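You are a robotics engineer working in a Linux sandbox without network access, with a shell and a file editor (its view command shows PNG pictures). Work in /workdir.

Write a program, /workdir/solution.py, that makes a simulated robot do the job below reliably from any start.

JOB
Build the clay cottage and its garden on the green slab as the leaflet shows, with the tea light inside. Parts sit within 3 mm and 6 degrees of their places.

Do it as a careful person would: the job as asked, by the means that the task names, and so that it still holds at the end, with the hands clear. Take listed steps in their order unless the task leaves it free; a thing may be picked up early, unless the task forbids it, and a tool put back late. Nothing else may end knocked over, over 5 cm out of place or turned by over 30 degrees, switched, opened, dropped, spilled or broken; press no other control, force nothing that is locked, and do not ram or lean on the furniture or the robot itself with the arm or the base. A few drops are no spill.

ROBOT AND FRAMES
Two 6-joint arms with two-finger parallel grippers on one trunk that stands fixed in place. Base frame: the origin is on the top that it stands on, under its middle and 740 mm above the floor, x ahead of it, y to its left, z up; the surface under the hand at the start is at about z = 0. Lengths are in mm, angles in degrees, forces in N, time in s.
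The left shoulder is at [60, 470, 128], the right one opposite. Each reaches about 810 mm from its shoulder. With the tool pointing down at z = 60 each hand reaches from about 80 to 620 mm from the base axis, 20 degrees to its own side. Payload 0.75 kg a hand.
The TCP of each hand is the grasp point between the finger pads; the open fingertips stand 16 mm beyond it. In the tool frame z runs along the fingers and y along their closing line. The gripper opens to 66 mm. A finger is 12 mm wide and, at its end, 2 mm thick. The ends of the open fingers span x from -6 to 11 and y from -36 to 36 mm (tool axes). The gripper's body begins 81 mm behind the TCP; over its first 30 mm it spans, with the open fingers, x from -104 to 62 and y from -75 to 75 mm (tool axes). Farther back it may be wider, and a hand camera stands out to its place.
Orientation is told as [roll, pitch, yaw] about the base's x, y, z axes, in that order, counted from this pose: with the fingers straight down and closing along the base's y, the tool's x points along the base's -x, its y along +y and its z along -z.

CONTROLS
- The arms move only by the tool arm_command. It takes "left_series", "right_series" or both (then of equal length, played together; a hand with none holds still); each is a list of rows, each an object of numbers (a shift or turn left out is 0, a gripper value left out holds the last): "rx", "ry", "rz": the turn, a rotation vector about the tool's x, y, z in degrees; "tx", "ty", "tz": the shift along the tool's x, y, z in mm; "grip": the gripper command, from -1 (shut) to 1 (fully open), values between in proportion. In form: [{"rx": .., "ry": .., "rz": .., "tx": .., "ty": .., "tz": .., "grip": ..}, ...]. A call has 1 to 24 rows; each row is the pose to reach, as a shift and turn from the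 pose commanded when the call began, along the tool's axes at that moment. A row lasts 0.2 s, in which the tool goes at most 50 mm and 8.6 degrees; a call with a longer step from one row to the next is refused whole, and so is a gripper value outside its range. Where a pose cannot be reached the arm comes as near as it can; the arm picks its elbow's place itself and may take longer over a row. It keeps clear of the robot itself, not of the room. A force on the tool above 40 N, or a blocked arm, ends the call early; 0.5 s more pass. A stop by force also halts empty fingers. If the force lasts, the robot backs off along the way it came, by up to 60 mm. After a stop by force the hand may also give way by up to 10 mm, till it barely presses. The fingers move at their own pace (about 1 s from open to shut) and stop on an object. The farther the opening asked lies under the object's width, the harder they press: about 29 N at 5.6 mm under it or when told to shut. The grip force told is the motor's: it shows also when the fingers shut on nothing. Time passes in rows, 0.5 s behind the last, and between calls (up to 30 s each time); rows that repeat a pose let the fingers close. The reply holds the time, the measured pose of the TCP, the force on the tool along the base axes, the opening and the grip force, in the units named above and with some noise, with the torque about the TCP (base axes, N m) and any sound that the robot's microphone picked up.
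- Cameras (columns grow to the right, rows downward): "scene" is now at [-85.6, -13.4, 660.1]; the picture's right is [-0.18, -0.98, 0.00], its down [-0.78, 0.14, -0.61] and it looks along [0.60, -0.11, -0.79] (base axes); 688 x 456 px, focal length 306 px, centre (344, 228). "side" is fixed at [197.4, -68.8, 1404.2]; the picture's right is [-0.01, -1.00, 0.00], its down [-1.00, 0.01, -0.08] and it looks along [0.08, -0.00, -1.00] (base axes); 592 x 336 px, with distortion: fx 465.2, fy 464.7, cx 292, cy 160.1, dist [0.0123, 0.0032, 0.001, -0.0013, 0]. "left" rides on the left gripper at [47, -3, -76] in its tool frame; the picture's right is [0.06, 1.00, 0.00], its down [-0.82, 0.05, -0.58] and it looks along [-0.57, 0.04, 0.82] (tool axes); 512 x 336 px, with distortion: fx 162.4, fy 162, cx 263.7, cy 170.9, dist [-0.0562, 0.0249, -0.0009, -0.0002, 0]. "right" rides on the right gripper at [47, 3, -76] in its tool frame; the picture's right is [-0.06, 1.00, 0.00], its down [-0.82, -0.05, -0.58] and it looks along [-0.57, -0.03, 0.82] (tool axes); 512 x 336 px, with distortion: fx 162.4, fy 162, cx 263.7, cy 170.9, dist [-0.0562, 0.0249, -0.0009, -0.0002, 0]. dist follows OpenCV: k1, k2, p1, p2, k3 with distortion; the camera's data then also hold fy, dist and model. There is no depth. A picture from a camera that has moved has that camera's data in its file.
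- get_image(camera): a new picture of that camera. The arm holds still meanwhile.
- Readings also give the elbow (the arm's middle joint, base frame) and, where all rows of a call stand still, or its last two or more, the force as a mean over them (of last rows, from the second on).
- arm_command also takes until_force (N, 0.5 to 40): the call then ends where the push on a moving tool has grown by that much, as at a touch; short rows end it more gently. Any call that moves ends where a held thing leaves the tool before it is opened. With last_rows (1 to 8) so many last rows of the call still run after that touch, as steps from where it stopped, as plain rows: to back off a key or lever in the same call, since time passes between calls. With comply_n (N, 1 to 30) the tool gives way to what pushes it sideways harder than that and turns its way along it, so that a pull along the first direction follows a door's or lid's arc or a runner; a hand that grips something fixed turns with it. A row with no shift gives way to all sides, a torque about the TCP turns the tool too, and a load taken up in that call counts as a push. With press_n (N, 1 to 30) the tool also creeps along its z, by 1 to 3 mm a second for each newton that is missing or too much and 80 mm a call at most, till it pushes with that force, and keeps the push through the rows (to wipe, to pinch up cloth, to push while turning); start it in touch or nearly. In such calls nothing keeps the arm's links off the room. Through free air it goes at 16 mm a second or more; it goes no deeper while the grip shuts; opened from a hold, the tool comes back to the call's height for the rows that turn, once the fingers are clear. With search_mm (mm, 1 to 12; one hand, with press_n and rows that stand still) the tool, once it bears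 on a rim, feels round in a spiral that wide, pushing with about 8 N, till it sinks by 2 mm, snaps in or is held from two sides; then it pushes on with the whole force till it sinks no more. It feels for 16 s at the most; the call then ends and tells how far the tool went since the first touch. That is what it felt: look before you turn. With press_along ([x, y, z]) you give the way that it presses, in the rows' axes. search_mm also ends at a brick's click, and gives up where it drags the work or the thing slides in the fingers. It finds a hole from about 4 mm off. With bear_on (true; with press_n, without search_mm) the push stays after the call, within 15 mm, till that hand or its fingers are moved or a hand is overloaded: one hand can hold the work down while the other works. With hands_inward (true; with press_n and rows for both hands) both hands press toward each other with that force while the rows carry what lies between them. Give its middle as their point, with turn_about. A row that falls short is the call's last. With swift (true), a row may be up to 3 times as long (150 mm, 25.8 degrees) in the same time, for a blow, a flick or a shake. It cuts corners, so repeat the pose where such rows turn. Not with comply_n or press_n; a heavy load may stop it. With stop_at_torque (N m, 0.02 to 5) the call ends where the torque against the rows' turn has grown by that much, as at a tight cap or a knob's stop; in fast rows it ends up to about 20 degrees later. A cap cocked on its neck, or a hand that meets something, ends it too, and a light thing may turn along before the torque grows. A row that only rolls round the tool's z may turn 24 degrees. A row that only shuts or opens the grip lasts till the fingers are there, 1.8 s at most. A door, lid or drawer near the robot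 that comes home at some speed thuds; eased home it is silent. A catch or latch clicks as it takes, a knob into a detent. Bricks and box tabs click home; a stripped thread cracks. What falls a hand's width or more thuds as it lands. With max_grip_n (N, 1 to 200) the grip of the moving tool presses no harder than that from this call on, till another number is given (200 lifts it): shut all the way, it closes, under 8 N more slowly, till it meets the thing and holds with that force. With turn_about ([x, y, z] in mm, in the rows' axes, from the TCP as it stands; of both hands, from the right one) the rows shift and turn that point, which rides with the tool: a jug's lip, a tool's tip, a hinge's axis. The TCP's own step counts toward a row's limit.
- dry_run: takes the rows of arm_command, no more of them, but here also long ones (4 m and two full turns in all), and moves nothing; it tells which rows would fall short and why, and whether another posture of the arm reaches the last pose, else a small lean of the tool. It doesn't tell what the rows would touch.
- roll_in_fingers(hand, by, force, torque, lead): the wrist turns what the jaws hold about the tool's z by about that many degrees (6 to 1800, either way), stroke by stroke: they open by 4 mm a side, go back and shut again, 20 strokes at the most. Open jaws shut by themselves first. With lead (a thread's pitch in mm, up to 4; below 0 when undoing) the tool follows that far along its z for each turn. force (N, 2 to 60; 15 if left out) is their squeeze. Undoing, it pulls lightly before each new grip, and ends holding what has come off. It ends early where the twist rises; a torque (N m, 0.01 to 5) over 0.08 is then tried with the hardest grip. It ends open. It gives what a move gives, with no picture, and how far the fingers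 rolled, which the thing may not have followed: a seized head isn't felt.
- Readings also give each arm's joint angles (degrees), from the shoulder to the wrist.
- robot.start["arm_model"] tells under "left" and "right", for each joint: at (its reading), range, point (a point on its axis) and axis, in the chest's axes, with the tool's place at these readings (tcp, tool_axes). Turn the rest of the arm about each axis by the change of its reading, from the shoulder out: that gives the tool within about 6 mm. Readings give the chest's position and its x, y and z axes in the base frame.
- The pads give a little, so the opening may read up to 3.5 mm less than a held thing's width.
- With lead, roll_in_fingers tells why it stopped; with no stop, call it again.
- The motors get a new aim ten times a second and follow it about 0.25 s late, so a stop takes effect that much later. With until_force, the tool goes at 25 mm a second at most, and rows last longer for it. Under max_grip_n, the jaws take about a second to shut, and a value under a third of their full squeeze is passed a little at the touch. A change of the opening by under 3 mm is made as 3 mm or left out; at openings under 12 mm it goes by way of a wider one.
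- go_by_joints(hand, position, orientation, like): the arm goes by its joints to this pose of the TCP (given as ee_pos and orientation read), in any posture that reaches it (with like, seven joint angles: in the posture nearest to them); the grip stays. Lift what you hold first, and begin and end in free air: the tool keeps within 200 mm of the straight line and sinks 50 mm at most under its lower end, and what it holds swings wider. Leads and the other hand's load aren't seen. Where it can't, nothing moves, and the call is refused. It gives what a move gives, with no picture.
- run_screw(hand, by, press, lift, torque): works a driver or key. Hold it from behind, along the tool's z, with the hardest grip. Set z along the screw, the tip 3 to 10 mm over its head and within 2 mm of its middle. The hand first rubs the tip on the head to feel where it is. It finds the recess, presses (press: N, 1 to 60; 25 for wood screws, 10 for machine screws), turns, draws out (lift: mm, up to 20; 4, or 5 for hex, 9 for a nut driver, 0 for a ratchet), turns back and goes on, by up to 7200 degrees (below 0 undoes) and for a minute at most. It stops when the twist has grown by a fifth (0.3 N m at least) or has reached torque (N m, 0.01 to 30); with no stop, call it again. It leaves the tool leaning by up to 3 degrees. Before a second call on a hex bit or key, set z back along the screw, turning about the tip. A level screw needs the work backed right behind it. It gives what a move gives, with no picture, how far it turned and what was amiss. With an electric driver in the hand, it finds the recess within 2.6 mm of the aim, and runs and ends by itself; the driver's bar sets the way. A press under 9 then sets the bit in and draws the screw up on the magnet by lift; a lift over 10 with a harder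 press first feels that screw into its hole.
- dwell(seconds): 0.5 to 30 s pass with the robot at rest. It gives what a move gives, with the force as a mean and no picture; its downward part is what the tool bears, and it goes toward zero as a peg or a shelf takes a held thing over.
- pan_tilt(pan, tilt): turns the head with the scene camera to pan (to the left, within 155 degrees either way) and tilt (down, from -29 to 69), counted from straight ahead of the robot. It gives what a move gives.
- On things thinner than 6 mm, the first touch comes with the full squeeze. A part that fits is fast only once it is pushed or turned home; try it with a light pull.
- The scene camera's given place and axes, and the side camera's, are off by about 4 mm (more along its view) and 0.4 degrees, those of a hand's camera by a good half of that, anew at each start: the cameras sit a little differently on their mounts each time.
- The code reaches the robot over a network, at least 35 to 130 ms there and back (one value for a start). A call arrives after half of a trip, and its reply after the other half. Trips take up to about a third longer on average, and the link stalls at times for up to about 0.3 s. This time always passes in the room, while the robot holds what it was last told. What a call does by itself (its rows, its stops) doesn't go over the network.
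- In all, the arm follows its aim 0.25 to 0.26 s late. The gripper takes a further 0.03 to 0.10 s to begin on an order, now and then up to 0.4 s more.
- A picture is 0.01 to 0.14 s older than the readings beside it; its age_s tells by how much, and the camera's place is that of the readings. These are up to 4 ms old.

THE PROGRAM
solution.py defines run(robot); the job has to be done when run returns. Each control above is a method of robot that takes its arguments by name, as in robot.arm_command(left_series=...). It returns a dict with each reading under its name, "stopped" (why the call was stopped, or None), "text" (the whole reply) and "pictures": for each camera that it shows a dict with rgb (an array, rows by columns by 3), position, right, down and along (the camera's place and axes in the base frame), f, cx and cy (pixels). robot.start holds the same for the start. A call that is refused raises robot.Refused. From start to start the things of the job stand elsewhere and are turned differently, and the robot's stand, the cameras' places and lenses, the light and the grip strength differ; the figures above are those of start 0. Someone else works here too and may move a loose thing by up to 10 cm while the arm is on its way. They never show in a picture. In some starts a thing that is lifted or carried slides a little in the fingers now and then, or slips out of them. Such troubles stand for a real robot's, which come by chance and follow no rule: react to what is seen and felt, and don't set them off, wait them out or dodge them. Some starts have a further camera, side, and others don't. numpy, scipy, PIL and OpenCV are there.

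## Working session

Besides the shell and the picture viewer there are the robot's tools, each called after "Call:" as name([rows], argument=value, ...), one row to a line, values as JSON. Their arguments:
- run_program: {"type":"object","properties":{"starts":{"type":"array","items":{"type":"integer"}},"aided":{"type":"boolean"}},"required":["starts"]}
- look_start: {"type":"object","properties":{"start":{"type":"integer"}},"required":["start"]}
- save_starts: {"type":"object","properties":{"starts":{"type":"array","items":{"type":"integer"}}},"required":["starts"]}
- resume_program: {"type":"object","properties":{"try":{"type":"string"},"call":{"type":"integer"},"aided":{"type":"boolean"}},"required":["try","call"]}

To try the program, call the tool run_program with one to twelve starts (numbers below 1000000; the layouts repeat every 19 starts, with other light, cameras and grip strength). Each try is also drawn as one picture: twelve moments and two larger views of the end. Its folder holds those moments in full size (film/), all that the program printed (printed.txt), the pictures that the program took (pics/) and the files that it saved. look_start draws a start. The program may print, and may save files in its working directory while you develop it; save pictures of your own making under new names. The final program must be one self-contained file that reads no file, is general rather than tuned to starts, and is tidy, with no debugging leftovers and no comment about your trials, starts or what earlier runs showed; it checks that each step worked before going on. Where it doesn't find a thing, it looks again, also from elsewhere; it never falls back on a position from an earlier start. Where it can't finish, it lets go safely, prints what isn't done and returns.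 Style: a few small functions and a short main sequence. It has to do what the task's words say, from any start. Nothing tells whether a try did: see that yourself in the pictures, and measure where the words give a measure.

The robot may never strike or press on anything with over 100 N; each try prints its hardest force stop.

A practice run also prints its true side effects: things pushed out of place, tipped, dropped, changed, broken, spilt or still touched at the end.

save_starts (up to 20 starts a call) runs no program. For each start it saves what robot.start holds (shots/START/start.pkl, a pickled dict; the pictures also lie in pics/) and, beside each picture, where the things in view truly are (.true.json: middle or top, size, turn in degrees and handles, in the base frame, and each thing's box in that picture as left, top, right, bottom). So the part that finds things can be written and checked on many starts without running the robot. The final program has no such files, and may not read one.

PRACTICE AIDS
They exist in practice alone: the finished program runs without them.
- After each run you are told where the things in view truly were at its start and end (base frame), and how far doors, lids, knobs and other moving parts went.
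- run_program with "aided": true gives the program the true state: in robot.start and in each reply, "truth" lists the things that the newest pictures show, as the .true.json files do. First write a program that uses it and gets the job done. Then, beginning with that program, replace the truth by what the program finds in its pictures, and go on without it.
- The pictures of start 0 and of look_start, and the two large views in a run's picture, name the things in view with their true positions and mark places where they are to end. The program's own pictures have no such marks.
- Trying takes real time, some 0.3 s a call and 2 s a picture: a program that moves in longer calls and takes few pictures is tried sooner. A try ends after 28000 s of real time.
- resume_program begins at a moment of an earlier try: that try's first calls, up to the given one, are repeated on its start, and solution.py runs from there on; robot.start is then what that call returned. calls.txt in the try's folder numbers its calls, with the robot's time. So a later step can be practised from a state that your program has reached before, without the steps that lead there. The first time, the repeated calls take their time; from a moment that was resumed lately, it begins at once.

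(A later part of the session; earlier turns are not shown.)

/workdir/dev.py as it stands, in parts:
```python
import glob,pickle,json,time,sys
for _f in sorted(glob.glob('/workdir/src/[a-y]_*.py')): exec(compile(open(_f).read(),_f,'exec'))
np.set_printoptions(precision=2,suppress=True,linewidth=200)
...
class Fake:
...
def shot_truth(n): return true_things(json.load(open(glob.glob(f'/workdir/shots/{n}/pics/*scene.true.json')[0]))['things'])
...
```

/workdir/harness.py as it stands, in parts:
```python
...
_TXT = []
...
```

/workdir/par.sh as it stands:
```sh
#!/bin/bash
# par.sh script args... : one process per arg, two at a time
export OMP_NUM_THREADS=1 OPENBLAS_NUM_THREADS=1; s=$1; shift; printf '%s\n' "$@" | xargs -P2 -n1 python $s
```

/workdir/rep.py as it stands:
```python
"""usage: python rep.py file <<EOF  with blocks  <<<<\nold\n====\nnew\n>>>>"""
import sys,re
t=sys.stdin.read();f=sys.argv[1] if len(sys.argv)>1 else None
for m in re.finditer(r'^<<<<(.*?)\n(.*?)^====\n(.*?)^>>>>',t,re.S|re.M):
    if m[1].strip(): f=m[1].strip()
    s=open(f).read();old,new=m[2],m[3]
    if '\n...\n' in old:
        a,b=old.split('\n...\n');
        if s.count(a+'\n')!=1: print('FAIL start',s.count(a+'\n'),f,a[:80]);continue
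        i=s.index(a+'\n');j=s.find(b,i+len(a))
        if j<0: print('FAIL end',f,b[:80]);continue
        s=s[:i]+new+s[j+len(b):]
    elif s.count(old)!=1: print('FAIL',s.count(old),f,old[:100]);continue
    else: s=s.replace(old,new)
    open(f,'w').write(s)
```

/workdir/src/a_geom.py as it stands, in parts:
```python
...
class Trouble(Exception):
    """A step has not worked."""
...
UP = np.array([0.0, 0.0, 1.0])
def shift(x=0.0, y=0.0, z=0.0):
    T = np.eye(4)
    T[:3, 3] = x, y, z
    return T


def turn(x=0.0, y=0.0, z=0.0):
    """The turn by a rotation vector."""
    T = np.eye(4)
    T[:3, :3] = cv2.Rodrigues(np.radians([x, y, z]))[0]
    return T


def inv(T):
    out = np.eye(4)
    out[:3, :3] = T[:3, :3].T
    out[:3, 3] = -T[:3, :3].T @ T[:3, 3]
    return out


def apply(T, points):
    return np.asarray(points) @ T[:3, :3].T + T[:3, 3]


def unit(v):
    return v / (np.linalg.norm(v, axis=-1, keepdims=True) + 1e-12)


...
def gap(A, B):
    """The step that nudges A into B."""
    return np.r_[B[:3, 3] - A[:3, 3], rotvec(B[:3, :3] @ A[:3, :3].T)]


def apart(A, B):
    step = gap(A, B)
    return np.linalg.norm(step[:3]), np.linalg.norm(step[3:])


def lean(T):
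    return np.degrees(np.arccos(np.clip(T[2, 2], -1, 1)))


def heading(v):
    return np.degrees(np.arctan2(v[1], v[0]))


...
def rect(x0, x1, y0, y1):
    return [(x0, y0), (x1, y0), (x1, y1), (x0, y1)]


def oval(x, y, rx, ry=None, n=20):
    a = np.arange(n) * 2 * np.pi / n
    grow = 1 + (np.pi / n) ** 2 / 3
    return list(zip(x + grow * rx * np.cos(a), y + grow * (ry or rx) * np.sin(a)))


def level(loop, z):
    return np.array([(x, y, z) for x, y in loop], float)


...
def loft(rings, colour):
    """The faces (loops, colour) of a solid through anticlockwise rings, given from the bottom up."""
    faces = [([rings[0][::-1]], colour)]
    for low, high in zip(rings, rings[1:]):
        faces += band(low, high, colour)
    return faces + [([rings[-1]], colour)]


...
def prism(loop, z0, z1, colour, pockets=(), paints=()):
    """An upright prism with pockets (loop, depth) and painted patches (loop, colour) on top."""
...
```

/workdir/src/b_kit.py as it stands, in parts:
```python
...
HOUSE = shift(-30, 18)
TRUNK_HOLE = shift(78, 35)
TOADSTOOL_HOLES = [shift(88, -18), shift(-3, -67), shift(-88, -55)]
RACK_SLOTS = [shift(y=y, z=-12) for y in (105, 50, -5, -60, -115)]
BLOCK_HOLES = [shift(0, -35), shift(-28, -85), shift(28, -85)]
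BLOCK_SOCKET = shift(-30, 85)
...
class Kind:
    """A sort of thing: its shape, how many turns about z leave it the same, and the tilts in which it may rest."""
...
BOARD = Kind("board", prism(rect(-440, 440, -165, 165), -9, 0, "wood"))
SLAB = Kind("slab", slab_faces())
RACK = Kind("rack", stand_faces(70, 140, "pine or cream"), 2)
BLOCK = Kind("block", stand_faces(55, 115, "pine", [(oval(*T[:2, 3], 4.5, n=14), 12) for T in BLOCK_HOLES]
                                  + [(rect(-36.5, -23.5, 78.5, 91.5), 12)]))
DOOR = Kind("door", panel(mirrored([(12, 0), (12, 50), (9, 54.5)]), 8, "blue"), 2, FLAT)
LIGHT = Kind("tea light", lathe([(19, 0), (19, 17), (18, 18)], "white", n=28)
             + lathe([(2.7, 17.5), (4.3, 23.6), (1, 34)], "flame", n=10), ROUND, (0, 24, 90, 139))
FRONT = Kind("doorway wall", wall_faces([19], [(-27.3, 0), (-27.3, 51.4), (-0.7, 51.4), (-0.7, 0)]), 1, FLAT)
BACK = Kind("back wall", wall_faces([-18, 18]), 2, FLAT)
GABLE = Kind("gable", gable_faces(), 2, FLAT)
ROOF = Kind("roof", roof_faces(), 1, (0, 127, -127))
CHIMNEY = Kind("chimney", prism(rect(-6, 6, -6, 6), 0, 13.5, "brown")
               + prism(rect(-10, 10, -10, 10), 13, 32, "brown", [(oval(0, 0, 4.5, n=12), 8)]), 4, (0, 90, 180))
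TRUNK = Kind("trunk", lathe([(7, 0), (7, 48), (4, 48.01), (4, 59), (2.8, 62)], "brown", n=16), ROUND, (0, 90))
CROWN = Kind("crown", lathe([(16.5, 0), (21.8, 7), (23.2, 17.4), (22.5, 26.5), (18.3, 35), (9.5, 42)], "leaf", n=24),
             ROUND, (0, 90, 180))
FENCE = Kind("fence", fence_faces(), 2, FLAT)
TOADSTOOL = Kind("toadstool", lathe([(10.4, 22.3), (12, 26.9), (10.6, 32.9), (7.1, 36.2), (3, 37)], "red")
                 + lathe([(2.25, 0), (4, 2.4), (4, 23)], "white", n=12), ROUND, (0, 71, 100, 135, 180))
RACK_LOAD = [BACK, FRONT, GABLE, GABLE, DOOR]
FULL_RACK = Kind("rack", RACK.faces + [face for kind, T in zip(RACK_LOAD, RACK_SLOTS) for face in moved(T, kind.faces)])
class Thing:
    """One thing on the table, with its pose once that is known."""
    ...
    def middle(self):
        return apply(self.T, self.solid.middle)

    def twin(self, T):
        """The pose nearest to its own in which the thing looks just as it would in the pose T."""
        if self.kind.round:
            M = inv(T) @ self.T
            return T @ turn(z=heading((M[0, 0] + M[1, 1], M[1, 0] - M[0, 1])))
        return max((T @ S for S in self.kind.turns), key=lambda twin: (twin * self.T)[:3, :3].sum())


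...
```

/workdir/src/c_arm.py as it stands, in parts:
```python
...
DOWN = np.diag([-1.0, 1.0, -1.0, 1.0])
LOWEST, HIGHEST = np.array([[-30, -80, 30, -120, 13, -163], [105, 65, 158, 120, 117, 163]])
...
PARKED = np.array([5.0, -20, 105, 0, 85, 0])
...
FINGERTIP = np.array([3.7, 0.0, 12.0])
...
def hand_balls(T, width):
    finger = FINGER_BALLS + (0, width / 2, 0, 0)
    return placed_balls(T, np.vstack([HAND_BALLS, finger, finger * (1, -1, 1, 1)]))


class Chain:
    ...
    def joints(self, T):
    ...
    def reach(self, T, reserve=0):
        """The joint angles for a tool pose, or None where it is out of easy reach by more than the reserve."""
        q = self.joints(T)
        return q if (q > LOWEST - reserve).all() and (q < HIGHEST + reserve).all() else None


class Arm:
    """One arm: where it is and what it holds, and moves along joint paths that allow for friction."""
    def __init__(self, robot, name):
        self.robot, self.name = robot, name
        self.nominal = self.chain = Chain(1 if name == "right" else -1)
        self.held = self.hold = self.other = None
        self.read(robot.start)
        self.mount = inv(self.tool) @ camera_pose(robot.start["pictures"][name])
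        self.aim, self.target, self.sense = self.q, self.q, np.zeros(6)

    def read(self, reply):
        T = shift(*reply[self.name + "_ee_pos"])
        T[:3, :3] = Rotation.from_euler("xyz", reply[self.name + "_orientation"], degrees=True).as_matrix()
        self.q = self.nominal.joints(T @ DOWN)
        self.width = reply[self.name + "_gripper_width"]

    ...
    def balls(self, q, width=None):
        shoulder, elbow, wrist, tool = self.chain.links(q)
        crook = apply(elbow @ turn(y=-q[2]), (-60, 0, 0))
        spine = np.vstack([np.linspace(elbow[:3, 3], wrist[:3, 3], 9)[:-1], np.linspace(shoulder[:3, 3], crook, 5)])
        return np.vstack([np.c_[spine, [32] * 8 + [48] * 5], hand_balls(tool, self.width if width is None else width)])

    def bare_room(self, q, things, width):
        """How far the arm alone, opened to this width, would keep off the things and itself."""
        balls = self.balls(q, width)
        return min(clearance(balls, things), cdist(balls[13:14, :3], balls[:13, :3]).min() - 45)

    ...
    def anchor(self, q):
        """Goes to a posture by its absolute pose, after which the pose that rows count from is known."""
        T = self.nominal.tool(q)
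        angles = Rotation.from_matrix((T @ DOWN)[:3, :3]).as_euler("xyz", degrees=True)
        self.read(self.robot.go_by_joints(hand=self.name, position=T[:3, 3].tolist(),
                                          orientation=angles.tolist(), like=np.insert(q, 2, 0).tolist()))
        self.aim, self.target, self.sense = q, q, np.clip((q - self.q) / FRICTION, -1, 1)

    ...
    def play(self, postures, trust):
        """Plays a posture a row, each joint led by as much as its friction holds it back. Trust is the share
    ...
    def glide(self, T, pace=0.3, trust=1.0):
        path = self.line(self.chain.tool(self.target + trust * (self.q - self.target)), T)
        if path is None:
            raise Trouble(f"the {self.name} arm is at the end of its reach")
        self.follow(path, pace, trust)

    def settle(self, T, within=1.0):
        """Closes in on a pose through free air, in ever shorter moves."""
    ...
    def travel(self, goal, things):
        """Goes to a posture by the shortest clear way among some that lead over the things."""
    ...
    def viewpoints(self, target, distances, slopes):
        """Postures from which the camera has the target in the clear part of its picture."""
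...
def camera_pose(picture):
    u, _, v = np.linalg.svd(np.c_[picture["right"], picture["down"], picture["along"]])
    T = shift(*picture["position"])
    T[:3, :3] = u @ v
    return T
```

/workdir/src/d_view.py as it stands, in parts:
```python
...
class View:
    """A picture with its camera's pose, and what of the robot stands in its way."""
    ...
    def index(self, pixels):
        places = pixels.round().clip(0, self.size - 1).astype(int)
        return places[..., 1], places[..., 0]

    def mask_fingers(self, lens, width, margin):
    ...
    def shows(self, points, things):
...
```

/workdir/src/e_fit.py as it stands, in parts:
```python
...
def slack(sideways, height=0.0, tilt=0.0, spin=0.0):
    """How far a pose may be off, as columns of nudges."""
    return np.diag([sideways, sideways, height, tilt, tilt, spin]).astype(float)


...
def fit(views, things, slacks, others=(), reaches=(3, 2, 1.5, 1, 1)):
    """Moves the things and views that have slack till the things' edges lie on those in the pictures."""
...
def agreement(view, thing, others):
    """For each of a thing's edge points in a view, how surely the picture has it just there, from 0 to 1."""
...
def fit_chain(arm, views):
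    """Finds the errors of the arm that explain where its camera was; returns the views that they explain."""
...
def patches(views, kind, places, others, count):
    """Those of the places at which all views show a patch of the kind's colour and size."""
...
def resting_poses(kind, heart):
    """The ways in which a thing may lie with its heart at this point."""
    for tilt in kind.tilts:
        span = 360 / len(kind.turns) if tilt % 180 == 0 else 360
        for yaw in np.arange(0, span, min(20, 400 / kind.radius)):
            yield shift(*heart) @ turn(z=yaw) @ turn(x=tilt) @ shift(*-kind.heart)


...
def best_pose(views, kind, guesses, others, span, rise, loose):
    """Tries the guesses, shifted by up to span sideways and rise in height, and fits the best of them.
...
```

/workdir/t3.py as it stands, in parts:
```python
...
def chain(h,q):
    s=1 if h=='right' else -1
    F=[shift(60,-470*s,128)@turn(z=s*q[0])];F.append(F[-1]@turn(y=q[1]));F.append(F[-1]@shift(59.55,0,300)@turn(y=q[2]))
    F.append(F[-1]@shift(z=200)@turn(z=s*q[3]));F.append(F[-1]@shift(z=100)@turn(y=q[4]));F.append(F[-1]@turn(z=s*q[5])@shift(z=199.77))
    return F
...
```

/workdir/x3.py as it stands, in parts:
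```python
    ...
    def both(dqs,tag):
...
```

```bash
cd /workdir && cat > src/f_world.py <<'E'


# ---------------------------------------------------------------- the table

# What the arms keep off: the camera's mast, and, counted from the board, the leaflet, the pots and the walls.
MAST = Kind("mast", loft([level(oval(0, 0, 62), 0), level(oval(-100, 0, 55), 700)], "grey"))
SURROUNDS = [Kind("leaflet", loft([level(rect(-215, 235, 190, 500), -9), level(rect(-215, 235, 335, 500), 260)], "grey")),
             Kind("pots", prism(rect(-700, 700, 245, 500), -9, 90, "grey")),
             Kind("back wall of the room", prism(rect(-900, 900, 330, 600), -9, 900, "grey")),
             Kind("side wall of the room", prism(rect(-900, -630, -900, 600), -9, 900, "grey"))]
UNSURVEYED = Kind("whatever lies about", prism(rect(-100, 700, -700, 700), 0, 70, "grey"))


def grid(xs, ys, zs):
    return np.stack(np.meshgrid(xs, ys, zs), -1).reshape(-1, 3).astype(float)


class Seat:
    """A place for a part on another thing. Its gates are the heights above it at which the part enters something."""

    def __init__(self, kind, base, place, *gates):
        self.kind, self.base, self.place, self.gates = kind, base, place, gates

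    @property
    def T(self):
        return self.base.T @ self.place


class Table:
    """What is known of the things on the table, and the leaflet's steps as lists of seats."""

    def __init__(self):
        slab, rack, block = self.stands = [Thing(kind) for kind in (SLAB, RACK, BLOCK)]
        self.slab, self.rack, self.block, self.board = slab, rack, block, Thing(BOARD)
        roof, trunk = Thing(ROOF), Thing(TRUNK)
        self.parts = ([Thing(kind) for kind in RACK_LOAD] + [roof, trunk]
                      + [Thing(kind) for kind in (FENCE, CROWN, LIGHT, CHIMNEY, TOADSTOOL, TOADSTOOL, TOADSTOOL)])
        self.steps = [
            [Seat(DOOR, slab, shift(-44, -14, -14), 14, 4), Seat(LIGHT, slab, HOUSE @ shift(z=-6), 6)],
            [Seat(FRONT, slab, HOUSE @ shift(0, -32, -10), 51, 10), Seat(BACK, slab, HOUSE @ shift(0, 32, -10), 10)],
            [Seat(GABLE, slab, HOUSE @ shift(x) @ turn(z=90), 52, 21) for x in (-43, 43)],
            [Seat(ROOF, slab, HOUSE @ shift(z=45), 40)],
            [Seat(CHIMNEY, roof, shift(26, 0, 51), 13)],
            [Seat(TRUNK, slab, TRUNK_HOLE @ shift(z=-14), 14)],
            [Seat(CROWN, trunk, shift(z=48), 14)],
            [Seat(FENCE, slab, shift(58, -58, -12), 12)],
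            [Seat(TOADSTOOL, slab, T @ shift(z=-12), 12) for T in TOADSTOOL_HOLES]]
        self.stores = ([Seat(kind, rack, T, 12) for kind, T in zip(RACK_LOAD, RACK_SLOTS)]
                       + [Seat(FENCE, block, shift(0, 20, -12), 12), Seat(TRUNK, block, shift(30, 85, -14), 14)])
        self.rests = ([Seat(TOADSTOOL, block, T @ shift(z=-12), 12) for T in BLOCK_HOLES]
                      + [Seat(CHIMNEY, block, BLOCK_SOCKET @ shift(z=-12), 12)] + self.steps[-1])
        self.built = {}

    def things(self, *left_out):
        return [thing for thing in self.stands + [self.board] + self.parts
                if thing.T is not None and thing not in left_out]

    def obstacles(self, *left_out):
        fixed = [] if self.board.T is None else [Thing(kind, self.board.T) for kind in SURROUNDS]
        return self.things(*left_out) + fixed + [Thing(MAST, np.eye(4))]

    def loose(self):
        return [part for part in self.parts if part not in self.built.values()]

    def free(self, seats, part):
        """Those of the seats that take this part and hold no other."""
        return [seat for seat in seats if seat.kind is part.kind
                and all(apart(seat.T, other.T)[0] > 15 for other in self.things(part) if other.kind is part.kind)]

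    def carry_along(self, stand, before):
        """Lets the parts that were on a stand in its former pose follow it."""
        for part in self.things(self.board, *self.stands):
            if (abs(apply(inv(before), part.middle)) < stand.solid.high + (0, 0, 130)).all():
                part.T = stand.T @ inv(before) @ part.T

    def find_stand(self, view, stand, kind):
        others, before = [other for other in self.stands if other is not stand and other.T is not None], stand.T
        places = grid(range(150, 520, 4), range(-520, 520, 4), 9 - kind.solid.low[2] + kind.heart[2])
        guesses = [T for heart in patches([view], kind, places, others, 3) for T in resting_poses(kind, heart)]
        best = guesses and best_pose([view], kind, guesses, others, 45, 0, slack(5, spin=3))
        if not best or best.merit < 0.3:
            raise Trouble(f"the {kind.name} is not to be seen")
        note("stand", kind.name, best.T[:3, 3], best.merit) #dev
        stand.T = best.T
        if before is not None:
            self.carry_along(stand, before)

    def place_board(self):
        along = heading(self.block.T[:3, 3] - self.rack.T[:3, 3]) + 1
        self.board.T = shift(*self.rack.T[:2, 3], 9) @ turn(z=along) @ shift(230)

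    def spot(self, view, part):
        """Looks for a part all over the table in a view from above; its pose is None if it isn't there."""
        kind, others = part.kind, self.things(part)
        seated = [seat.T for seat in self.free(self.stores + self.rests, part)]
        best = seated and best_pose([view], kind, seated, others, 3, 0, slack(1.5, spin=1))
        if not best or best.merit < 0.5:
            ground = grid(range(-560, 590, 2), range(-400, 250, 2), -9)
            ground = apply(self.board.T, ground[(ground[:, 1] < 180) | (ground[:, 0] > 240)])
            ground = ground[(ground[:, 0] > 0) & (cdist(ground, [(60, -470, 0), (60, 470, 0)]).min(1) > 100)]
            places = ground + (view.T[:3, 3] - ground) * (9 + 0.7 * kind.heart[2]) / view.T[2, 3]
            guesses = [T for heart in patches([view], kind, places, others, 5) for T in resting_poses(kind, heart)]
            found = guesses and best_pose([view], kind, guesses, others, 3 + kind.radius / 6, 0, slack(3, spin=8))
            best = found if not best or found and found.merit > best.merit + 0.05 else best
        part.T = best.T if best and best.merit > 0.42 else None
        note("spot", kind.name, best and best.middle, best and lean(best.T), best and best.merit) #dev
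E
cat > src/g_look.py <<'E'


# ---------------------------------------------------------------- looking

def scattered(postures, count, taken):
    """So many of the postures that lie far from each other and from those taken."""
    postures, scale = np.array(postures), (1, 1, 1, 1, 1, 2.5)
    for _ in range(count if len(postures) else 0):
        taken = taken + [postures[cdist(postures / scale, np.array(taken) / scale).min(1).argmax()]]
        yield taken[-1]


class Lookout:
    """Keeps what is known of the table up to date with the cameras."""

    def __init__(self, robot, arms, table):
        self.robot, self.arms, self.table = robot, arms, table
        self.scene_pose, self.close_ups = None, []

    def hand_view(self, arm, picture, margin=0.5):
        q = arm.nominal.joints(camera_pose(picture) @ inv(arm.mount))
        view = View(picture, arm.chain.tool(q) @ arm.lens, arm.other.balls(arm.other.q))
        view.mask_fingers(arm.lens, arm.width, margin)
        view.q = q
        view.meta = (len(_LOG) - 1, arm.name, arm.lens, arm.width, margin) #dev
        return view

    def look(self, arm, margin=0.5):
        view = self.hand_view(arm, self.robot.get_image(camera=arm.name)["pictures"][arm.name], margin)
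        arm.q = view.q
        return view

    def overview(self):
        picture = self.robot.get_image(camera="scene")["pictures"]["scene"]
        T = camera_pose(picture) if self.scene_pose is None else self.scene_pose
        view = View(picture, T, np.vstack([arm.balls(arm.q) for arm in self.arms]))
        view.meta = (len(_LOG) - 1, "scene") #dev
        return view

    def tour(self, arm, stand, count, earlier):
        """Pictures of a stand from very different postures."""
        things = self.table.obstacles() + [Thing(UNSURVEYED, np.eye(4))]
        postures = [q for q in arm.viewpoints(stand.T[:3, 3], (195, 240), (10, 30, 48)) if arm.room(q, things) > 25]
        postures, views = list(scattered(postures, count, [PARKED] + [view.q for view in earlier])), []
        while postures:
            with contextlib.suppress(Trouble):
                arm.travel(postures.pop(cdist(postures, [arm.q]).argmin()), things)
                self.robot.dwell(seconds=0.5)
                views.append(self.look(arm, 4))
        return views

    def calibrate(self, arm, stand):
        """Finds an arm's errors from pictures of the slab, then measures a further stand and refines both."""
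        slab, things, views = self.table.slab, self.table.things(), []
        for count in (7, 4, 4):
            for view in self.tour(arm, slab, count, views):
                view.T = arm.nominal.tool(view.q) @ arm.mount
                swing(view, [slab], things, 9)
                fit([view], [slab], {view: slack(7, 7, 3, 3)}, things, (6, 4, 3, 2, 1.5, 1))
                views.append(view)
            good = [view for view in views if merit(view, slab, things) > 0.6]
            note("cal", arm.name, np.array([merit(view, slab, things) for view in views])) #dev
            if len(good) >= 5 and len(fit_chain(arm, good)) >= 5:
                break
        else:
            raise Trouble(f"the {arm.name} camera doesn't make out the slab")
        beside = self.tour(arm, stand, 3, views)
        views, before = views + beside, stand.T
        stand.T = best_pose(beside, stand.kind, [before], self.table.things(stand), 10, 0, slack(4, spin=2)).T
        for _ in range(2):
            for view in views:
                view.T = arm.chain.tool(view.q) @ arm.lens
            fit(views, [slab, stand], {**dict.fromkeys(views, slack(2, 2, 1, 1)), stand: slack(2, spin=1)}, things)
            self.table.carry_along(stand, before)
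            before = stand.T
            fit_chain(arm, views)
        note("cal", arm.chain.errors, np.std([gap(arm.chain.tool(v.q) @ arm.lens, v.T) for v in views], 0), stand.T[:3, 3]); snap("cal", views) #dev

    def survey(self):
        """Finds the stands, calibrates the arms and the scene camera on them, and finds the parts."""
        table = self.table
        for pan, tilt in ((-8, 57), (10, 50), (-25, 50)):
            self.robot.pan_tilt(pan=pan, tilt=tilt)
            view = self.overview()
            with contextlib.suppress(Trouble):
                for stand, kind in zip(table.stands, (SLAB, FULL_RACK, BLOCK)):
                    table.find_stand(view, stand, kind)
                break
        else:
            raise Trouble("the slab, the rack and the block are not all to be seen")
        table.place_board()
        for part, slot in zip(table.parts, RACK_SLOTS):
            part.T = table.rack.T @ slot
        for arm, stand in zip(self.arms, sorted(table.stands[1:], key=lambda stand: -stand.T[1, 3])):
            self.calibrate(arm, stand)
            arm.travel(PARKED, table.obstacles() + [Thing(UNSURVEYED, np.eye(4))])
        table.place_board()
        view = self.overview()
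        fit([view], table.stands, {view: slack(5, 5, 0.5, 0.5)}, table.things())
        self.scene_pose = view.T
        for part in table.parts:
            table.spot(view, part)
        snap("survey", [view]) #dev

    def refresh(self, *doubted):
        """Looks from above for the things that are no longer where they were."""
        table, view = self.table, self.overview()
        for stand in table.stands:
            if merit(view, stand, table.things()) < 0.45:
                table.find_stand(view, stand, stand.kind)
        note("refresh", *["%s%d" % (t.kind.name[:2], 100 * merit(view, t, table.things())) for t in table.things(table.board)]) #dev
        for part in table.loose():
            if all(part is not arm.held for arm in self.arms):
                if part in doubted or part.T is None or merit(view, part, table.things()) < 0.38:
                    table.spot(view, part)
        snap("refresh", [view]) #dev

    def observe(self, arm, part, earlier, keep_off=None):
        """Takes a picture of a part from where it shows best, and from another side than the earlier views."""
        things, others = self.table.obstacles(), self.table.things(part)
        dots = apply(part.T, part.solid.dots[::len(part.solid.dots) // 60 + 1])
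        rays = [unit(part.middle - view.T[:3, 3]) for view in earlier]
        trial, choices = self.hand_view(arm, self.robot.start["pictures"][arm.name]), []
        for q in arm.viewpoints(part.middle, (135, 165, 210, 270, 350), (20, 40, 58, 72)):
            if arm.room(q, things) > 16 and (keep_off is None or between(arm.balls(q), keep_off) > 16):
                trial.T = arm.chain.tool(q) @ arm.lens
                sight = part.middle - trial.T[:3, 3]
                sine = min((np.linalg.norm(np.cross(unit(sight), ray)) for ray in rays), default=1)
                worth = sine * trial.shows(dots, others).mean() / np.linalg.norm(sight)
                choices.append((worth / (1 + np.abs(q - arm.q).max() / 600), q))
        for _, q in sorted(choices, key=lambda choice: -choice[0])[:4]:
            with contextlib.suppress(Trouble):
                arm.travel(q, things)
                self.robot.dwell(seconds=0.5)
                return self.look(arm)
        raise Trouble(f"the {arm.name} camera gets no view of the {part.kind.name}")

    def locate(self, part):
        """Measures a resting part from two sides with the nearer hand's camera."""
        arm = min(self.arms, key=lambda arm: apart(arm.chain.stand, part.T)[0])
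        kind, others, views = part.kind, self.table.things(part), []
        for _ in range(2):
            views.append(self.observe(arm, part, views))
        best = best_pose(views, kind, [part.T], others, 8, 5, slack(3, 3, 3, 4))
        if best.merit < 0.7:
            around = np.arange(-30, 31, 2)
            places = grid(around + part.middle[0], around + part.middle[1], range(4, int(part.middle[2]) + 40, 2))
            guesses = [T for heart in patches(views, kind, places, others, 2) for T in resting_poses(kind, heart)]
            span = 2 + kind.radius / 6
            found = guesses and best_pose(views, kind, guesses, others, span, span, slack(3, 3, 10, 10))
            best = found if found and found.evidence > best.evidence else best
        note("locate", kind.name, best.middle, lean(best.T), best.merit, "from", part.middle); snap("locate", views, best) #dev
        if best.merit < 0.5:
            raise Trouble(f"the {kind.name} is not where it was seen")
        part.T, self.close_ups = best.T, views

    def recheck(self, arm, part):
        """Measures a part once more with the hand that is about to take it."""
        view, others = self.look(arm), self.table.things(part)
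        before = part.T #dev
        slacks = {**dict.fromkeys(self.close_ups, slack(0.6, 0.6, 0.15, 0.15)), part: slack(1.5, 1.5, 2, 2)}
        fit(self.close_ups + [view], [part], slacks, others, (2, 1.5, 1))
        note("recheck", gap(before, part.T), merit(view, part, others)); snap("recheck", self.close_ups + [view], part) #dev
        if merit(view, part, others) < 0.4:
            raise Trouble(f"the {part.kind.name} has moved")

    def gauge(self, arm, views, seat=None, span=2):
        """Measures how a part sits in the arm's hand; the first view is that hand's. Given a seat, returns
        the part's pose in it, as that arm reckons poses."""
        part, table = arm.held, self.table
        part.T, others = arm.tool @ arm.hold, table.things(part)
        if seat:
            stand = seat.base if seat.base in table.stands else table.slab
            before = stand.T
            slacks = {seat.base: slack(0.7, 0.5, 0.7, 0.7), stand: slack(1, spin=0.4)}
            fit(views, list(slacks), {**slacks, **dict.fromkeys(views, slack(0.7, 0.7, 0.2, 0.2))}, others + [part])
            base = seat.base.T
            table.carry_along(stand, before)
            seat.base.T = base
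        tool = views[0].T @ inv(arm.lens)
        loose = np.kron(np.eye(2), tool[:3, :3]) * (2, 1, 2, 1.5, 4, 1.5)
        tip = tool @ shift(*FINGERTIP)
        guesses = [tip @ turn(y=a) @ inv(tip) @ tool @ arm.hold for a in np.arange(-(span // 3), span // 3 + 1) * 7]
        best = best_pose(views, part.kind, guesses, others, span, span, loose)
        note("gauge slip", gap(arm.hold, inv(tool) @ best.T), "merit", best.merit, "off", seat and gap(np.eye(4), inv(best.twin(seat.T)) @ best.T), "corr", gap(arm.tool, tool), "doubt", np.sqrt(np.diag(best.doubt))); snap("gauge", views, best) #dev
        if best.merit < 0.4:
            raise Trouble(f"the {part.kind.name} is not to be made out in the fingers")
        part.T, arm.hold, self.close_ups = best.T, inv(tool) @ best.T, views
        return seat and arm.tool @ inv(tool) @ part.twin(seat.T)

    def inspect(self, part, seat):
        """Measures a part that has been set down, and tells whether it is in its seat."""
        views, others = [self.look(arm) for arm in self.arms], self.table.things(part)
        fit(views, list({self.table.slab, seat.base}), dict.fromkeys(views, slack(1.5, 1, 0.3, 0.5)), others + [part])
        best = best_pose(views, part.kind, [part.twin(seat.T), part.T], others, 3, 3, slack(1.5, 1.5, 2, 2))
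        note("inspect", best.merit, gap(np.eye(4), inv(best.twin(seat.T)) @ best.T)); snap("inspect", views, best) #dev
        part.T = best.T
        distance, angle = apart(part.twin(seat.T), part.T)
        return best.merit > 0.4 and distance < 2.2 and angle < 5
E
cat > src/h_plan.py <<'E'


# ---------------------------------------------------------------- planning grasps

BACK_OFF = shift(z=-38)
HEADROOM = 16
NARROWEST_OPENING = 9


class Grasp:
    """The tool's pose in a part's frame, the part's width between the fingers, and how much it is to be avoided."""

    def __init__(self, T, width, cost):
        self.T, self.width, self.cost = T, width, cost


def pinches(T, width, cost=0.0, tilts=(-60, -45, -30, -15, 0, 15, 30, 40, 50, 60, 70)):
    """Grasps with the fingertips at T, closing along its y, tilted so that the camera gets lower."""
    return [Grasp(T @ turn(y=-tilt) @ DOWN @ shift(*-FINGERTIP), width, cost + min(((tilt - 20) / 40) ** 2, 3))
            for tilt in tilts]


ABOUT = [np.eye(4), turn(z=180)]
ALL_ROUND = range(-180, 180, 20)
GRASPS = {
    DOOR: pinches(shift(z=41), 8),
    LIGHT: pinches(shift(z=13), 38),
    FRONT: [grasp for S in ABOUT for x, z, cost in ((9, 51, 0), (30, 53, 2), (-32, 54, 3))
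            for grasp in pinches(shift(x, 0, z) @ S, 8, cost)],
    BACK: [grasp for x, z, cost in ((0, 47, 0), (29, 52, 2), (-29, 52, 2)) for grasp in pinches(shift(x, 0, z), 8, cost)],
    GABLE: [grasp for x, z, cost in ((0, 66, 0), (22, 57, 2), (-22, 57, 2)) for grasp in pinches(shift(x, 0, z), 8, cost)],
    ROOF: [grasp for S in ABOUT for grasp in pinches(shift(z=53) @ S, 22, 0, range(-45, 50, 15))],
    CHIMNEY: pinches(shift(z=22.5), 20),
    TRUNK: pinches(shift(z=37), 14),
    CROWN: pinches(shift(z=19), 46),
    FENCE: [grasp for x in range(-28, 29, 14) for grasp in pinches(shift(x, 0, 30), 6, abs(x) / 14)],
    TOADSTOOL: pinches(shift(z=26), 24) + pinches(shift(z=9), 8, 4, range(120, 241, 20)),
}


def effort(arm, grasp, T, rise, things):
    """How hard it is for the arm to come to a part at T with this grasp and to raise it; infinite if it can't."""
    tool, room = T @ grasp.T, 30
    postures = [arm.chain.reach(pose) for pose in (tool, shift(z=rise) @ tool, tool @ BACK_OFF, tool @ shift(z=-18))]
    if any(q is None for q in postures):
        return np.inf
    for q in postures:
        room = min(room, arm.bare_room(q, things, grasp.width + NARROWEST_OPENING))
        if room < 0.8:
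            return np.inf
    margins = np.minimum(np.array(postures) - LOWEST, HIGHEST - np.array(postures)).min(0)
    return 4 / room + (4 / (margins + 4)).sum()


def stances(hands, kind, T, rise, things):
    """For those of the hands (arm, grasp) that can serve a part at T: the effort and the part's pose to use."""
    found = {}
    for hand in hands:
        efforts = [effort(*hand, T @ S, rise, things) for S in kind.turns]
        if min(efforts) < np.inf:
            found[hand] = min(efforts), T @ kind.turns[np.argmin(efforts)]
    return found


def meeting(kind, giver, taker, things):
    """A pose in the air in which one hand (arm, grasp) can pass a part to another: as each of them counts it."""
    (arm, grasp), (other, second) = giver, taker
    holding = hand_balls(grasp.T, grasp.width + 4)
    gaps = [between(holding, hand_balls(S @ second.T, second.width + 4), 0.08) for S in kind.turns]
    if max(gaps) < 3:
        return None
    S = kind.turns[np.argmax(gaps)]
    backs = [-T[:3, 2] for T in (grasp.T, S @ second.T)]
    shoulders = arm.chain.stand[:3, 3] - other.chain.stand[:3, 3]
    facing = np.eye(4)
    facing[:3, :3] = Rotation.align_vectors([unit(shoulders), UP], [unit(backs[0] - backs[1]), unit(sum(backs) + 0.01)],
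                                            (9, 1))[0].as_matrix()
    choices = []
    for place, a, b, c in itertools.product(grid((220, 320), (-90, 0, 90), (150, 240)), (0, -25, 25), (0, -40, 40), (0, -30, 30)):
        T = shift(*place) @ turn(z=c) @ turn(x=a) @ turn(y=b) @ facing @ shift(*-kind.solid.middle)
        if other.chain.reach(T @ S @ second.T) is not None:
            choices.append((effort(arm, grasp, T, 0, things) + effort(other, second, T @ S, 0, things) + place[2] / 200, T))
    cost, T = min(choices, key=lambda choice: choice[0], default=(np.inf, None))
    return (T, T @ S) if cost < np.inf else None


class Leg:
    """One hand's share in bringing a part to its seat: it takes the part in the pose start, carries it to the
    pose end, and there sets it into a seat or, with none, holds it out to the other hand."""

    def __init__(self, hand, start, end, seat):
        (self.arm, self.grasp), self.start, self.end, self.seat = hand, start, end, seat


def route(table, arms, part, seat, holder=None):
    """The easiest legs that bring a part into a seat, from where it rests or from the hand that holds it."""
    kind, things = part.kind, table.obstacles(part)
    hands = list(itertools.product(arms, GRASPS[kind])) + [holder] * bool(holder)
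    starts = {holder: (0, None)} if holder else stances(hands, kind, part.T, 14 + HEADROOM, things)
    rests = [rest for rest in table.free(table.rests, part) if rest is not seat]
    serving = functools.cache(lambda place: stances(hands, kind, place.T, place.gates[0] + HEADROOM, things))
    queue, order, done = [], itertools.count(), set()

    def offer(cost, hand, end, place, onward):
        cost += hand[1].cost
        heapq.heappush(queue, (cost + starts.get(hand, [14])[0], next(order), cost, hand, end, place, onward))

    for hand, (cost, end) in serving(seat).items():
        offer(cost, hand, end, seat, [])
    while queue:
        *_, cost, hand, end, place, onward = heapq.heappop(queue)
        if hand in done:
            continue
        if place is None:
            taker = onward[0].arm, onward[0].grasp
            poses = meeting(kind, hand, taker, things)
            if poses is None:
                continue
            end, onward = poses[0], [Leg(taker, poses[1], onward[0].end, onward[0].seat)] + onward[1:]
        done.add(hand)
        if hand in starts:
            return [Leg(hand, starts[hand][1], end, place)] + onward
        for rest in rests:
            if hand in serving(rest):
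                extra, start = serving(rest)[hand]
                for bringer, (more, pose) in serving(rest).items():
                    offer(cost + 6 + extra + more, bringer, pose, rest, [Leg(hand, start, end, place)] + onward)
        for giver in hands:
            if giver[0] is not hand[0]:
                offer(cost + 12, giver, None, None, [Leg(hand, None, end, place)] + onward)
    raise Trouble(f"no grasp brings the {kind.name} to its place")
E
cat > src/i_work.py <<'E'


# ---------------------------------------------------------------- building

class Builder:
    """Picks the parts up and sets them into their seats."""

    def __init__(self, robot):
        self.arms = left, right = Arm(robot, "left"), Arm(robot, "right")
        left.other, right.other = right, left
        self.table = Table()
        self.lookout = Lookout(robot, self.arms, self.table)

    def park(self):
        """Takes the empty hands out of the scene camera's way."""
        for arm in sorted(self.arms, key=lambda arm: arm.q[0]):
            if not arm.held and np.abs(arm.q - PARKED).max() > 5:
                arm.travel(PARKED, self.table.obstacles())
                arm.anchor(PARKED)
                arm.grip(66)

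    def feel(self, arm):
        """Checks by the fingers' opening that the part is still between them."""
        if abs(arm.width - arm.grasp.width + 1.5) > 3.2:
            part, arm.held = arm.held, None
            raise Trouble(f"the {part.kind.name} is not in the {arm.name} hand")

    def take(self, part, leg):
        """Shuts the leg's hand on the part."""
        arm, grasp, things = leg.arm, leg.grasp, self.table.obstacles(part)
        part.T = Thing(part.kind, leg.start).twin(part.T)
        at, before = (arm.chain.joints(part.T @ grasp.T @ T) for T in (np.eye(4), BACK_OFF))
        openings = np.minimum(grasp.width + np.array([22, 15, NARROWEST_OPENING]), 66)
        arm.grip(max(openings, key=lambda width: min(arm.bare_room(at, things, width), 4)))
        arm.travel(before, things + [part])
        self.lookout.recheck(arm, part)
        arm.settle(part.T @ grasp.T)
        note("at grasp", gap(np.eye(4), inv(part.T @ grasp.T) @ arm.tool)) #dev
        arm.grip(0)
        note("shut", arm.width, gap(np.eye(4), inv(part.T @ grasp.T) @ arm.tool)) #dev
        miss = (inv(arm.tool) @ part.T @ grasp.T)[:3, 3] * (1, 0, 1)
        arm.held, arm.grasp, arm.hold = part, grasp, shift(*miss) @ inv(grasp.T)
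        self.feel(arm)

    def let_go(self, arm):
        arm.held = None
        arm.grip(arm.grasp.width + NARROWEST_OPENING)
        arm.glide(arm.tool @ BACK_OFF, trust=0)

    def raise_part(self, arm, rise):
        arm.glide(shift(z=rise) @ arm.tool, 0.15, trust=0)
        self.feel(arm)

    def carry(self, arm, T):
        part = arm.held
        arm.travel(arm.chain.joints(T @ inv(arm.hold)), self.table.obstacles(part))
        self.feel(arm)
        part.T = arm.tool @ arm.hold

    def watch(self, arm, poses):
        """Views of the held part, from its own hand and from two places of the other, which stays clear of
        the arm as it brings the part into these poses."""
        tools = [T @ inv(arm.hold) @ back for T in poses for back in (np.eye(4), BACK_OFF)]
        keep_off = np.vstack([arm.balls(arm.chain.joints(T), arm.width + NARROWEST_OPENING) for T in tools])
        arm.other.grip(66)
        views = [self.lookout.look(arm)]
        for _ in range(2):
            views.append(self.lookout.observe(arm.other, arm.held, views, keep_off))
        return views

    def set_in(self, leg):
        arm, seat, part, eyes = leg.arm, leg.seat, leg.arm.held, self.lookout
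        goal = Thing(part.kind, leg.end).twin(seat.T)
        above = shift(z=seat.gates[0] + HEADROOM) @ goal
        self.carry(arm, above)
        views = self.watch(arm, [above, goal])
        goal = eyes.gauge(arm, views, seat, 6)
        arm.other.travel(views[1].q, self.table.obstacles())

        def pose(height, x=0, y=0):
            return shift(x, y, height) @ goal @ inv(arm.hold)

        def off():
            return (inv(goal) @ arm.tool @ arm.hold)[:3, 3]

        for gate in seat.gates:
            for attempt in range(5):
                arm.settle(pose(gate + 3.5), 1.2)
                note("over gate", gate, off()) #dev
                if attempt == 0:
                    goal = eyes.gauge(arm, [eyes.look(arm), eyes.look(arm.other)], seat)
                arm.glide(pose(gate - 4.5), 0.05, 0.4)
                note("peck", off()) #dev
                if off()[2] > gate - 3.3:
                    eyes.gauge(arm, [eyes.look(arm), eyes.look(arm.other)], seat) #dev
                    arm.play([arm.chain.joints(pose(gate - 4.5, r * np.cos(i), r * np.sin(i)))
                              for i, r in enumerate(np.r_[1, 2, np.linspace(2.5, 0, 17)])], 0)
                    note("wiggle", off()) #dev
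                goal = eyes.gauge(arm, [eyes.look(arm), eyes.look(arm.other)], seat)
                if off()[2] < gate - 2.5:
                    break
                arm.glide(pose(gate + 8), 0.15, 0)
            else:
                raise Trouble(f"the {part.kind.name} doesn't go in")
        for depth in (2, 5, 8):
            arm.glide(pose(-depth), 0.1, 0)
            note("down", off()) #dev
            goal = eyes.gauge(arm, [eyes.look(arm), eyes.look(arm.other)], seat)
            if off()[2] < 1:
                break
        self.let_go(arm)
        if not eyes.inspect(part, seat):
            note("NOT IN SEAT") #dev

    def bring(self, part, seat):
        """Brings a part into a seat, from where it rests or from the hand that has it."""
        holder = next(((arm, Grasp(inv(arm.hold), arm.grasp.width, 0)) for arm in self.arms if arm.held), None)
        if not holder:
            self.lookout.locate(part)
        legs = route(self.table, self.arms, part, seat, holder)
        note("route", *[(leg.arm.name, round(lean(leg.grasp.T @ DOWN) * np.sign(-leg.grasp.T[2, 0])), apply(leg.grasp.T, FINGERTIP).round(), bool(leg.seat)) for leg in legs]) #dev
        for leg in legs:
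            arm = leg.arm
            if not arm.held:
                if not arm.other.held:
                    arm.other.travel(PARKED, self.table.obstacles())
                self.take(part, leg)
                if arm.other.held:
                    self.let_go(arm.other)
                    arm.other.travel(PARKED, self.table.obstacles())
                else:
                    self.raise_part(arm, 14 + HEADROOM)
            if leg.seat:
                self.set_in(leg)
                self.lookout.close_ups = []
            else:
                self.carry(arm, leg.end)
                self.lookout.gauge(arm, self.watch(arm, [leg.end]), span=6)

    def fill(self, seat):
        """Puts a part into a seat, beginning anew from whatever a failed try has left."""
        part = None
        for _ in range(3):
            try:
                for arm in self.arms:
                    if arm.held:
                        self.raise_part(arm, 25)
                    elif arm.room(arm.q, self.table.obstacles()) < 8:
                        arm.grip(arm.width + 10)
                        arm.glide(arm.tool @ BACK_OFF)
                self.park()
                held = [arm.held for arm in self.arms if arm.held]
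                if not held:
                    self.lookout.refresh(part)
                parts = held or [part for part in self.table.loose() if part.kind is seat.kind and part.T is not None]
                if not parts:
                    raise Trouble(f"the {seat.kind.name} is not to be seen")
                part = min(parts, key=lambda part: apart(part.T, seat.T)[0])
                note("==== FILL", seat.kind.name) #dev
                self.bring(part, seat)
                self.table.built[seat] = part
                return
            except Trouble as trouble:
                print(f"Trying again: {trouble}.")
                note("TROUBLE", trouble) #dev
        if any(arm.held for arm in self.arms):
            raise Trouble(f"the {seat.kind.name} could not be put in its place")


def run(robot):
    builder = Builder(robot)
    globals()["_B"] = builder #dev
    builder.park()
    builder.lookout.survey()
    for step in builder.table.steps:
        source = builder.table.rack if step[0].kind in RACK_LOAD else builder.table.block
        for seat in sorted(step, key=lambda seat: -apart(seat.T, source.T)[0]):
            builder.fill(seat)
    builder.park()
E
python rep.py <<'E'
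<<<< src/a_geom.py
import functools
import itertools
====
import contextlib
import functools
import heapq
import itertools
>>>>
<<<< src/c_arm.py
def between(balls, others):
    return (cdist(balls[:, :3], others[:, :3]) - balls[:, 3:] - others[:, 3]).min()
====
def between(balls, others, padding=0.0):
    """The least distance between two sets of balls, their radii grown by the padding's share."""
    return (cdist(balls[:, :3], others[:, :3]) - (balls[:, 3:] + others[:, 3]) * (1 + padding)).min()
>>>>
<<<<
        self.held = self.hold = self.other = None
====
        self.held = self.hold = self.grasp = self.other = None
>>>>
<<<<
    def grip(self, width, **options):
====
    def grip(self, width, **options):
        if abs(width - self.width) < 1:
            return
>>>>
<<<< src/e_fit.py
def swing(view, things, others, span):
====
def merit(view, thing, others):
    """How well a view bears out a thing's pose, from 0 to 1; undecided where little of the thing shows."""
    marks = agreement(view, thing, others)
    return (marks.sum() + 0.45 * 6) / (len(marks) + 6)


def swing(view, things, others, span):
>>>>
<<<<
    thing.merit = min((mark.mean() for mark in marks if len(mark)), default=0)
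====
    thing.merit = min((mark.sum() + 0.45 * 6) / (len(mark) + 6) for mark in marks)
>>>>
<<<<
    step = max(span / 14, 0.8 * min(np.linalg.norm(guesses[0][:3, 3] - view.T[:3, 3]) / view.focal[0] for view in views))
====
    pixel = min(np.linalg.norm(guesses[0][:3, 3] - view.T[:3, 3]) / view.focal[0] for view in views)
    step = max(span / 14, rise / 4, 0.8 * pixel, 1.3)
>>>>
<<<< src/h_plan.py
    gaps = [between(holding, hand_balls(S @ second.T, second.width + 4), 0.08) for S in kind.turns]
====
    gaps = [between(holding, hand_balls(S @ second.T, second.width + 4), 0.2) for S in kind.turns]
>>>>
<<<< harness.py
class _Tap:
====
_SNAP = []
def snap(tag, views, extra=None):
    _TXT.append('    #%d %s' % (len(_SNAP), tag))
    _SNAP.append(dict(tag=tag, at=len(_LOG), views=[(v.meta, v.T, v.balls, v.q) for v in views], things=[(t.kind.name, t.T) for t in _B.table.stands + [_B.table.board] + _B.table.parts],
                      extra=extra and (extra.kind.name, extra.T), arms=[(a.chain.errors, a.q, a.width, a.held and _B.table.parts.index(a.held), a.hold) for a in _B.arms]))
class _Tap:
>>>>
<<<< dev.py
for _f in sorted(glob.glob('/workdir/src/[a-y]_*.py')): exec(compile(open(_f).read(),_f,'exec'))
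====
_LOG=[];VERBOSE=False
def note(*a):
    if VERBOSE: print(*[round(x,2) if isinstance(x,float) else x for x in a])
def snap(*a): pass
for _f in sorted(glob.glob('/workdir/src/[a-y]_*.py')): exec(compile(open(_f).read(),_f,'exec'))
>>>>
E
cat > t17.py <<'E'
# route planning on true layouts
from dev import *
for n in sys.argv[1:]:
    t0=time.time();B=Builder(Fake(n));W=B.table;th=shot_truth(n)
    for t in W.stands+[W.board]+W.parts:
        u=[u for u in th if u.kind is t.kind]
        if u:
            u=u[0];th.remove(u);t.T=u.T
            if u.tilt>10:
                t.T=shift(*u.middle)@turn(z=heading(u.T[:,0]))@turn(x=u.tilt)@shift(*-u.solid.middle)
    out=[]
    for step in W.steps:
        src=W.rack if step[0].kind in RACK_LOAD else W.block
        for seat in sorted(step,key=lambda s:-apart(s.T,src.T)[0]):
            P=[p for p in W.loose() if p.kind is seat.kind]
            if all(p.T is None for p in P): p=P[0];out.append(seat.kind.name[:2]+':?')
            else:
                p=min([p for p in P if p.T is not None],key=lambda p:apart(p.T,seat.T)[0]);t1=time.time()
                try: L=route(W,B.arms,p,seat);s=''.join(l.arm.name[0]+'%d'%round(lean(l.grasp.T@DOWN)*np.sign(-l.grasp.T[2,0]))+('@%d'%round(x) if abs(x:=apply(l.grasp.T,FINGERTIP)[0])>10 else '')+('' if l.seat is seat else '_' if l.seat else '>') for l in L)
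                except Trouble: s='XXXX'
                out.append(seat.kind.name[:2]+':'+s+('(%.0fs)'%(time.time()-t1) if time.time()-t1>8 else ''))
            p.T=seat.T;W.built[seat]=p
    print(n,' '.join(out),'%.0fs'%(time.time()-t0))
E
time ./par.sh t17.py $(seq 0 18)
```

```text
0 te:l15 do:l15 ba:l30 do:l15 ga:l30 ga:l15 ro:r30 ch:r30 tr:r15 cr:r15 fe:r15 to:r30 to:r15 to:r15 13s
1 te:r15 do:l15 ba:l15 do:l15 ga:l30 ga:l15 ro:r30 ch:r15 tr:r15 cr:r15 fe:r15 to:r30 to:r15 to:r15 13s
2 te:r15 do:l15 ba:l15 do:l15 ga:l30 ga:l15 ro:r30 ch:r30 tr:r15 cr:r15 fe:r15 to:l30 to:r120>l15 to:r15 14s
3 do:l15 te:l0 do:l15 ba:l15 ga:l15 ga:l15 ro:XXXX ch:r30 tr:r30 cr:r40 fe:r0 to:r-60>l120>r15(18s) to:r15 to:r15 27s
5 te:r0 do:l15 ba:l15 do:l15 ga:l40 ga:l15 ro:r15 ch:r15 tr:r15 cr:r15 fe:r15 to:r15 to:r15 to:r15 11s
6 do:l15 te:r0 ba:l15 do:l15 ga:l40 ga:l15 ro:r15 ch:r30 tr:r40 cr:l50 fe:r40@-14>l50@-14 to:l30 to:l30 to:r30 13s
4 do:l30 te:r0 ba:l15 do:l15 ga:l70 ga:l15 ro:r15 ch:r30 tr:r30 cr:r40 fe:r40@-14>l50@-14 to:XXXX(12s) to:XXXX(19s) to:r30 41s
7 te:l0 do:l15 ba:l30 do:l15 ga:l30 ga:l15 ro:r30 ch:r30 tr:r15 cr:r15 fe:r15 to:l30 to:r30 to:r15 13s
8 do:l30 te:r15 do:l30 ba:l30 ga:r70 ga:l30 ro:r15 ch:r15 tr:r30 cr:r40 fe:r40@-14>l50@-14 to:l30 to:r50 to:r15 14s
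10 te:l15 do:l15 do:l15 ba:l15 ga:l30 ga:l15 ro:r30 ch:r30 tr:r15 cr:r15 fe:r15 to:r30 to:r15 to:r50 12s
9 do:r30 te:r-15 ba:l30 do:l30 ga:r50 ga:r40 ro:r15 ch:r30 tr:r15 cr:r30 fe:r50@-14>l40@-14 to:l30 to:r70_r30 to:r15 14s
11 te:r15 do:l15 ba:l15 do:l15 ga:l30 ga:l15 ro:r30 ch:r30 tr:r15 cr:r15 fe:r15 to:r30 to:r15 to:r15 11s
12 te:r0 do:l30 ba:l50@-29>r40 do:l30 ga:l40 ga:l30 ro:r30 ch:r15 tr:r15 cr:r15 fe:r15 to:l30 to:r30 to:r0 15s
13 te:l0 do:l15 do:l15 ba:l15 ga:l30 ga:l15 ro:r45 ch:r30 tr:r15 cr:r15 fe:r15 to:r30 to:r15 to:r15 11s
14 te:r0 do:l15 ba:l30 do:l30 ga:l50 ga:l30 ro:r30 ch:r15 tr:r15 cr:r15 fe:r15 to:r15 to:r15 to:r15 12s
15 do:l15 te:r15 do:l15 ba:l15 ga:l30 ga:l15 ro:r30 ch:r60 tr:r15 cr:r15 fe:r15 to:r15 to:r15 to:r15 10s
16 te:l0 do:l15 ba:l15 do:l15 ga:l30 ga:l15 ro:r30 ch:r60 tr:r15 cr:r15 fe:r15 to:r30 to:r15 to:r15 11s
17 te:r15 do:l15 ba:l40 do:l15 ga:l40 ga:l30 ro:r30 ch:XXXX tr:r15 cr:r15 fe:r30 to:l15 to:l50 to:r30 10s
18 te:r0 do:r30 ba:r70 do:r50 ga:l40 ga:l30 ro:r15 ch:r30 tr:r15 cr:r15 fe:r15 to:l30 to:r50_l15 to:r0 12s/workdir/src/c_arm.py:60: RuntimeWarning: invalid value encountered in arccos
  rise, fall = (np.degrees(np.arccos(min(1, (a * a + span * span - b * b) / (2 * a * span))))

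real	2m27.762s
user	4m44.982s
sys	0m1.092s
```

```bash
cd /workdir && python rep.py <<'E'
<<<< harness.py
        pickle.dump((robot.start, _LOG), open('log.pkl', 'wb')); open('notes.txt', 'w').write('\n'.join(_TXT) + '\n')
====
        pickle.dump((robot.start, _LOG), open('log.pkl', 'wb')); open('notes.txt', 'w').write('\n'.join(_TXT) + '\n'); pickle.dump(_SNAP, open('snap.pkl', 'wb'))
>>>>
<<<<
    _TXT.append('[%d] ' % len(_LOG) + ' '.join(str(round(x, 2) if isinstance(x, float) else x) for x in a))
====
    _TXT.append('[%d] ' % len(_LOG) + ' '.join('%.2f' % x if isinstance(x, float) else '(' + ' '.join('%g' % (round(float(y), 1 if abs(x).max() > 1 else 2) + 0) for y in x.ravel()) + ')' if isinstance(x, np.ndarray) else str(x) for x in a))
>>>>
<<<<
    _TXT.append('    #%d %s' % (len(_SNAP), tag))
====
    _TXT[-1] += ' #%d' % len(_SNAP)
>>>>
<<<< src/c_arm.py
        rise, fall = (np.degrees(np.arccos(min(1, (a * a + span * span - b * b) / (2 * a * span))))
====
        rise, fall = (np.degrees(np.arccos(max(-1, min(1, (a * a + span * span - b * b) / (2 * a * span)))))
>>>>
<<<< src/i_work.py
        note("route", *[(leg.arm.name, round(lean(leg.grasp.T @ DOWN) * np.sign(-leg.grasp.T[2, 0])), apply(leg.grasp.T, FINGERTIP).round(), bool(leg.seat)) for leg in legs]) #dev
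====
        note("route", *[x for leg in legs for x in (leg.arm.name, round(lean(leg.grasp.T @ DOWN) * np.sign(-leg.grasp.T[2, 0])), apply(leg.grasp.T, FINGERTIP).round(), "seat" if leg.seat else ">")]) #dev
>>>>
E
cat > mk.sh <<'E'
#!/bin/bash
cd /workdir; cat src/*.py harness.py > solution.py; python -m py_compile solution.py && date
E
chmod +x mk.sh; ./mk.sh
```

```text
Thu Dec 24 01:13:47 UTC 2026
```

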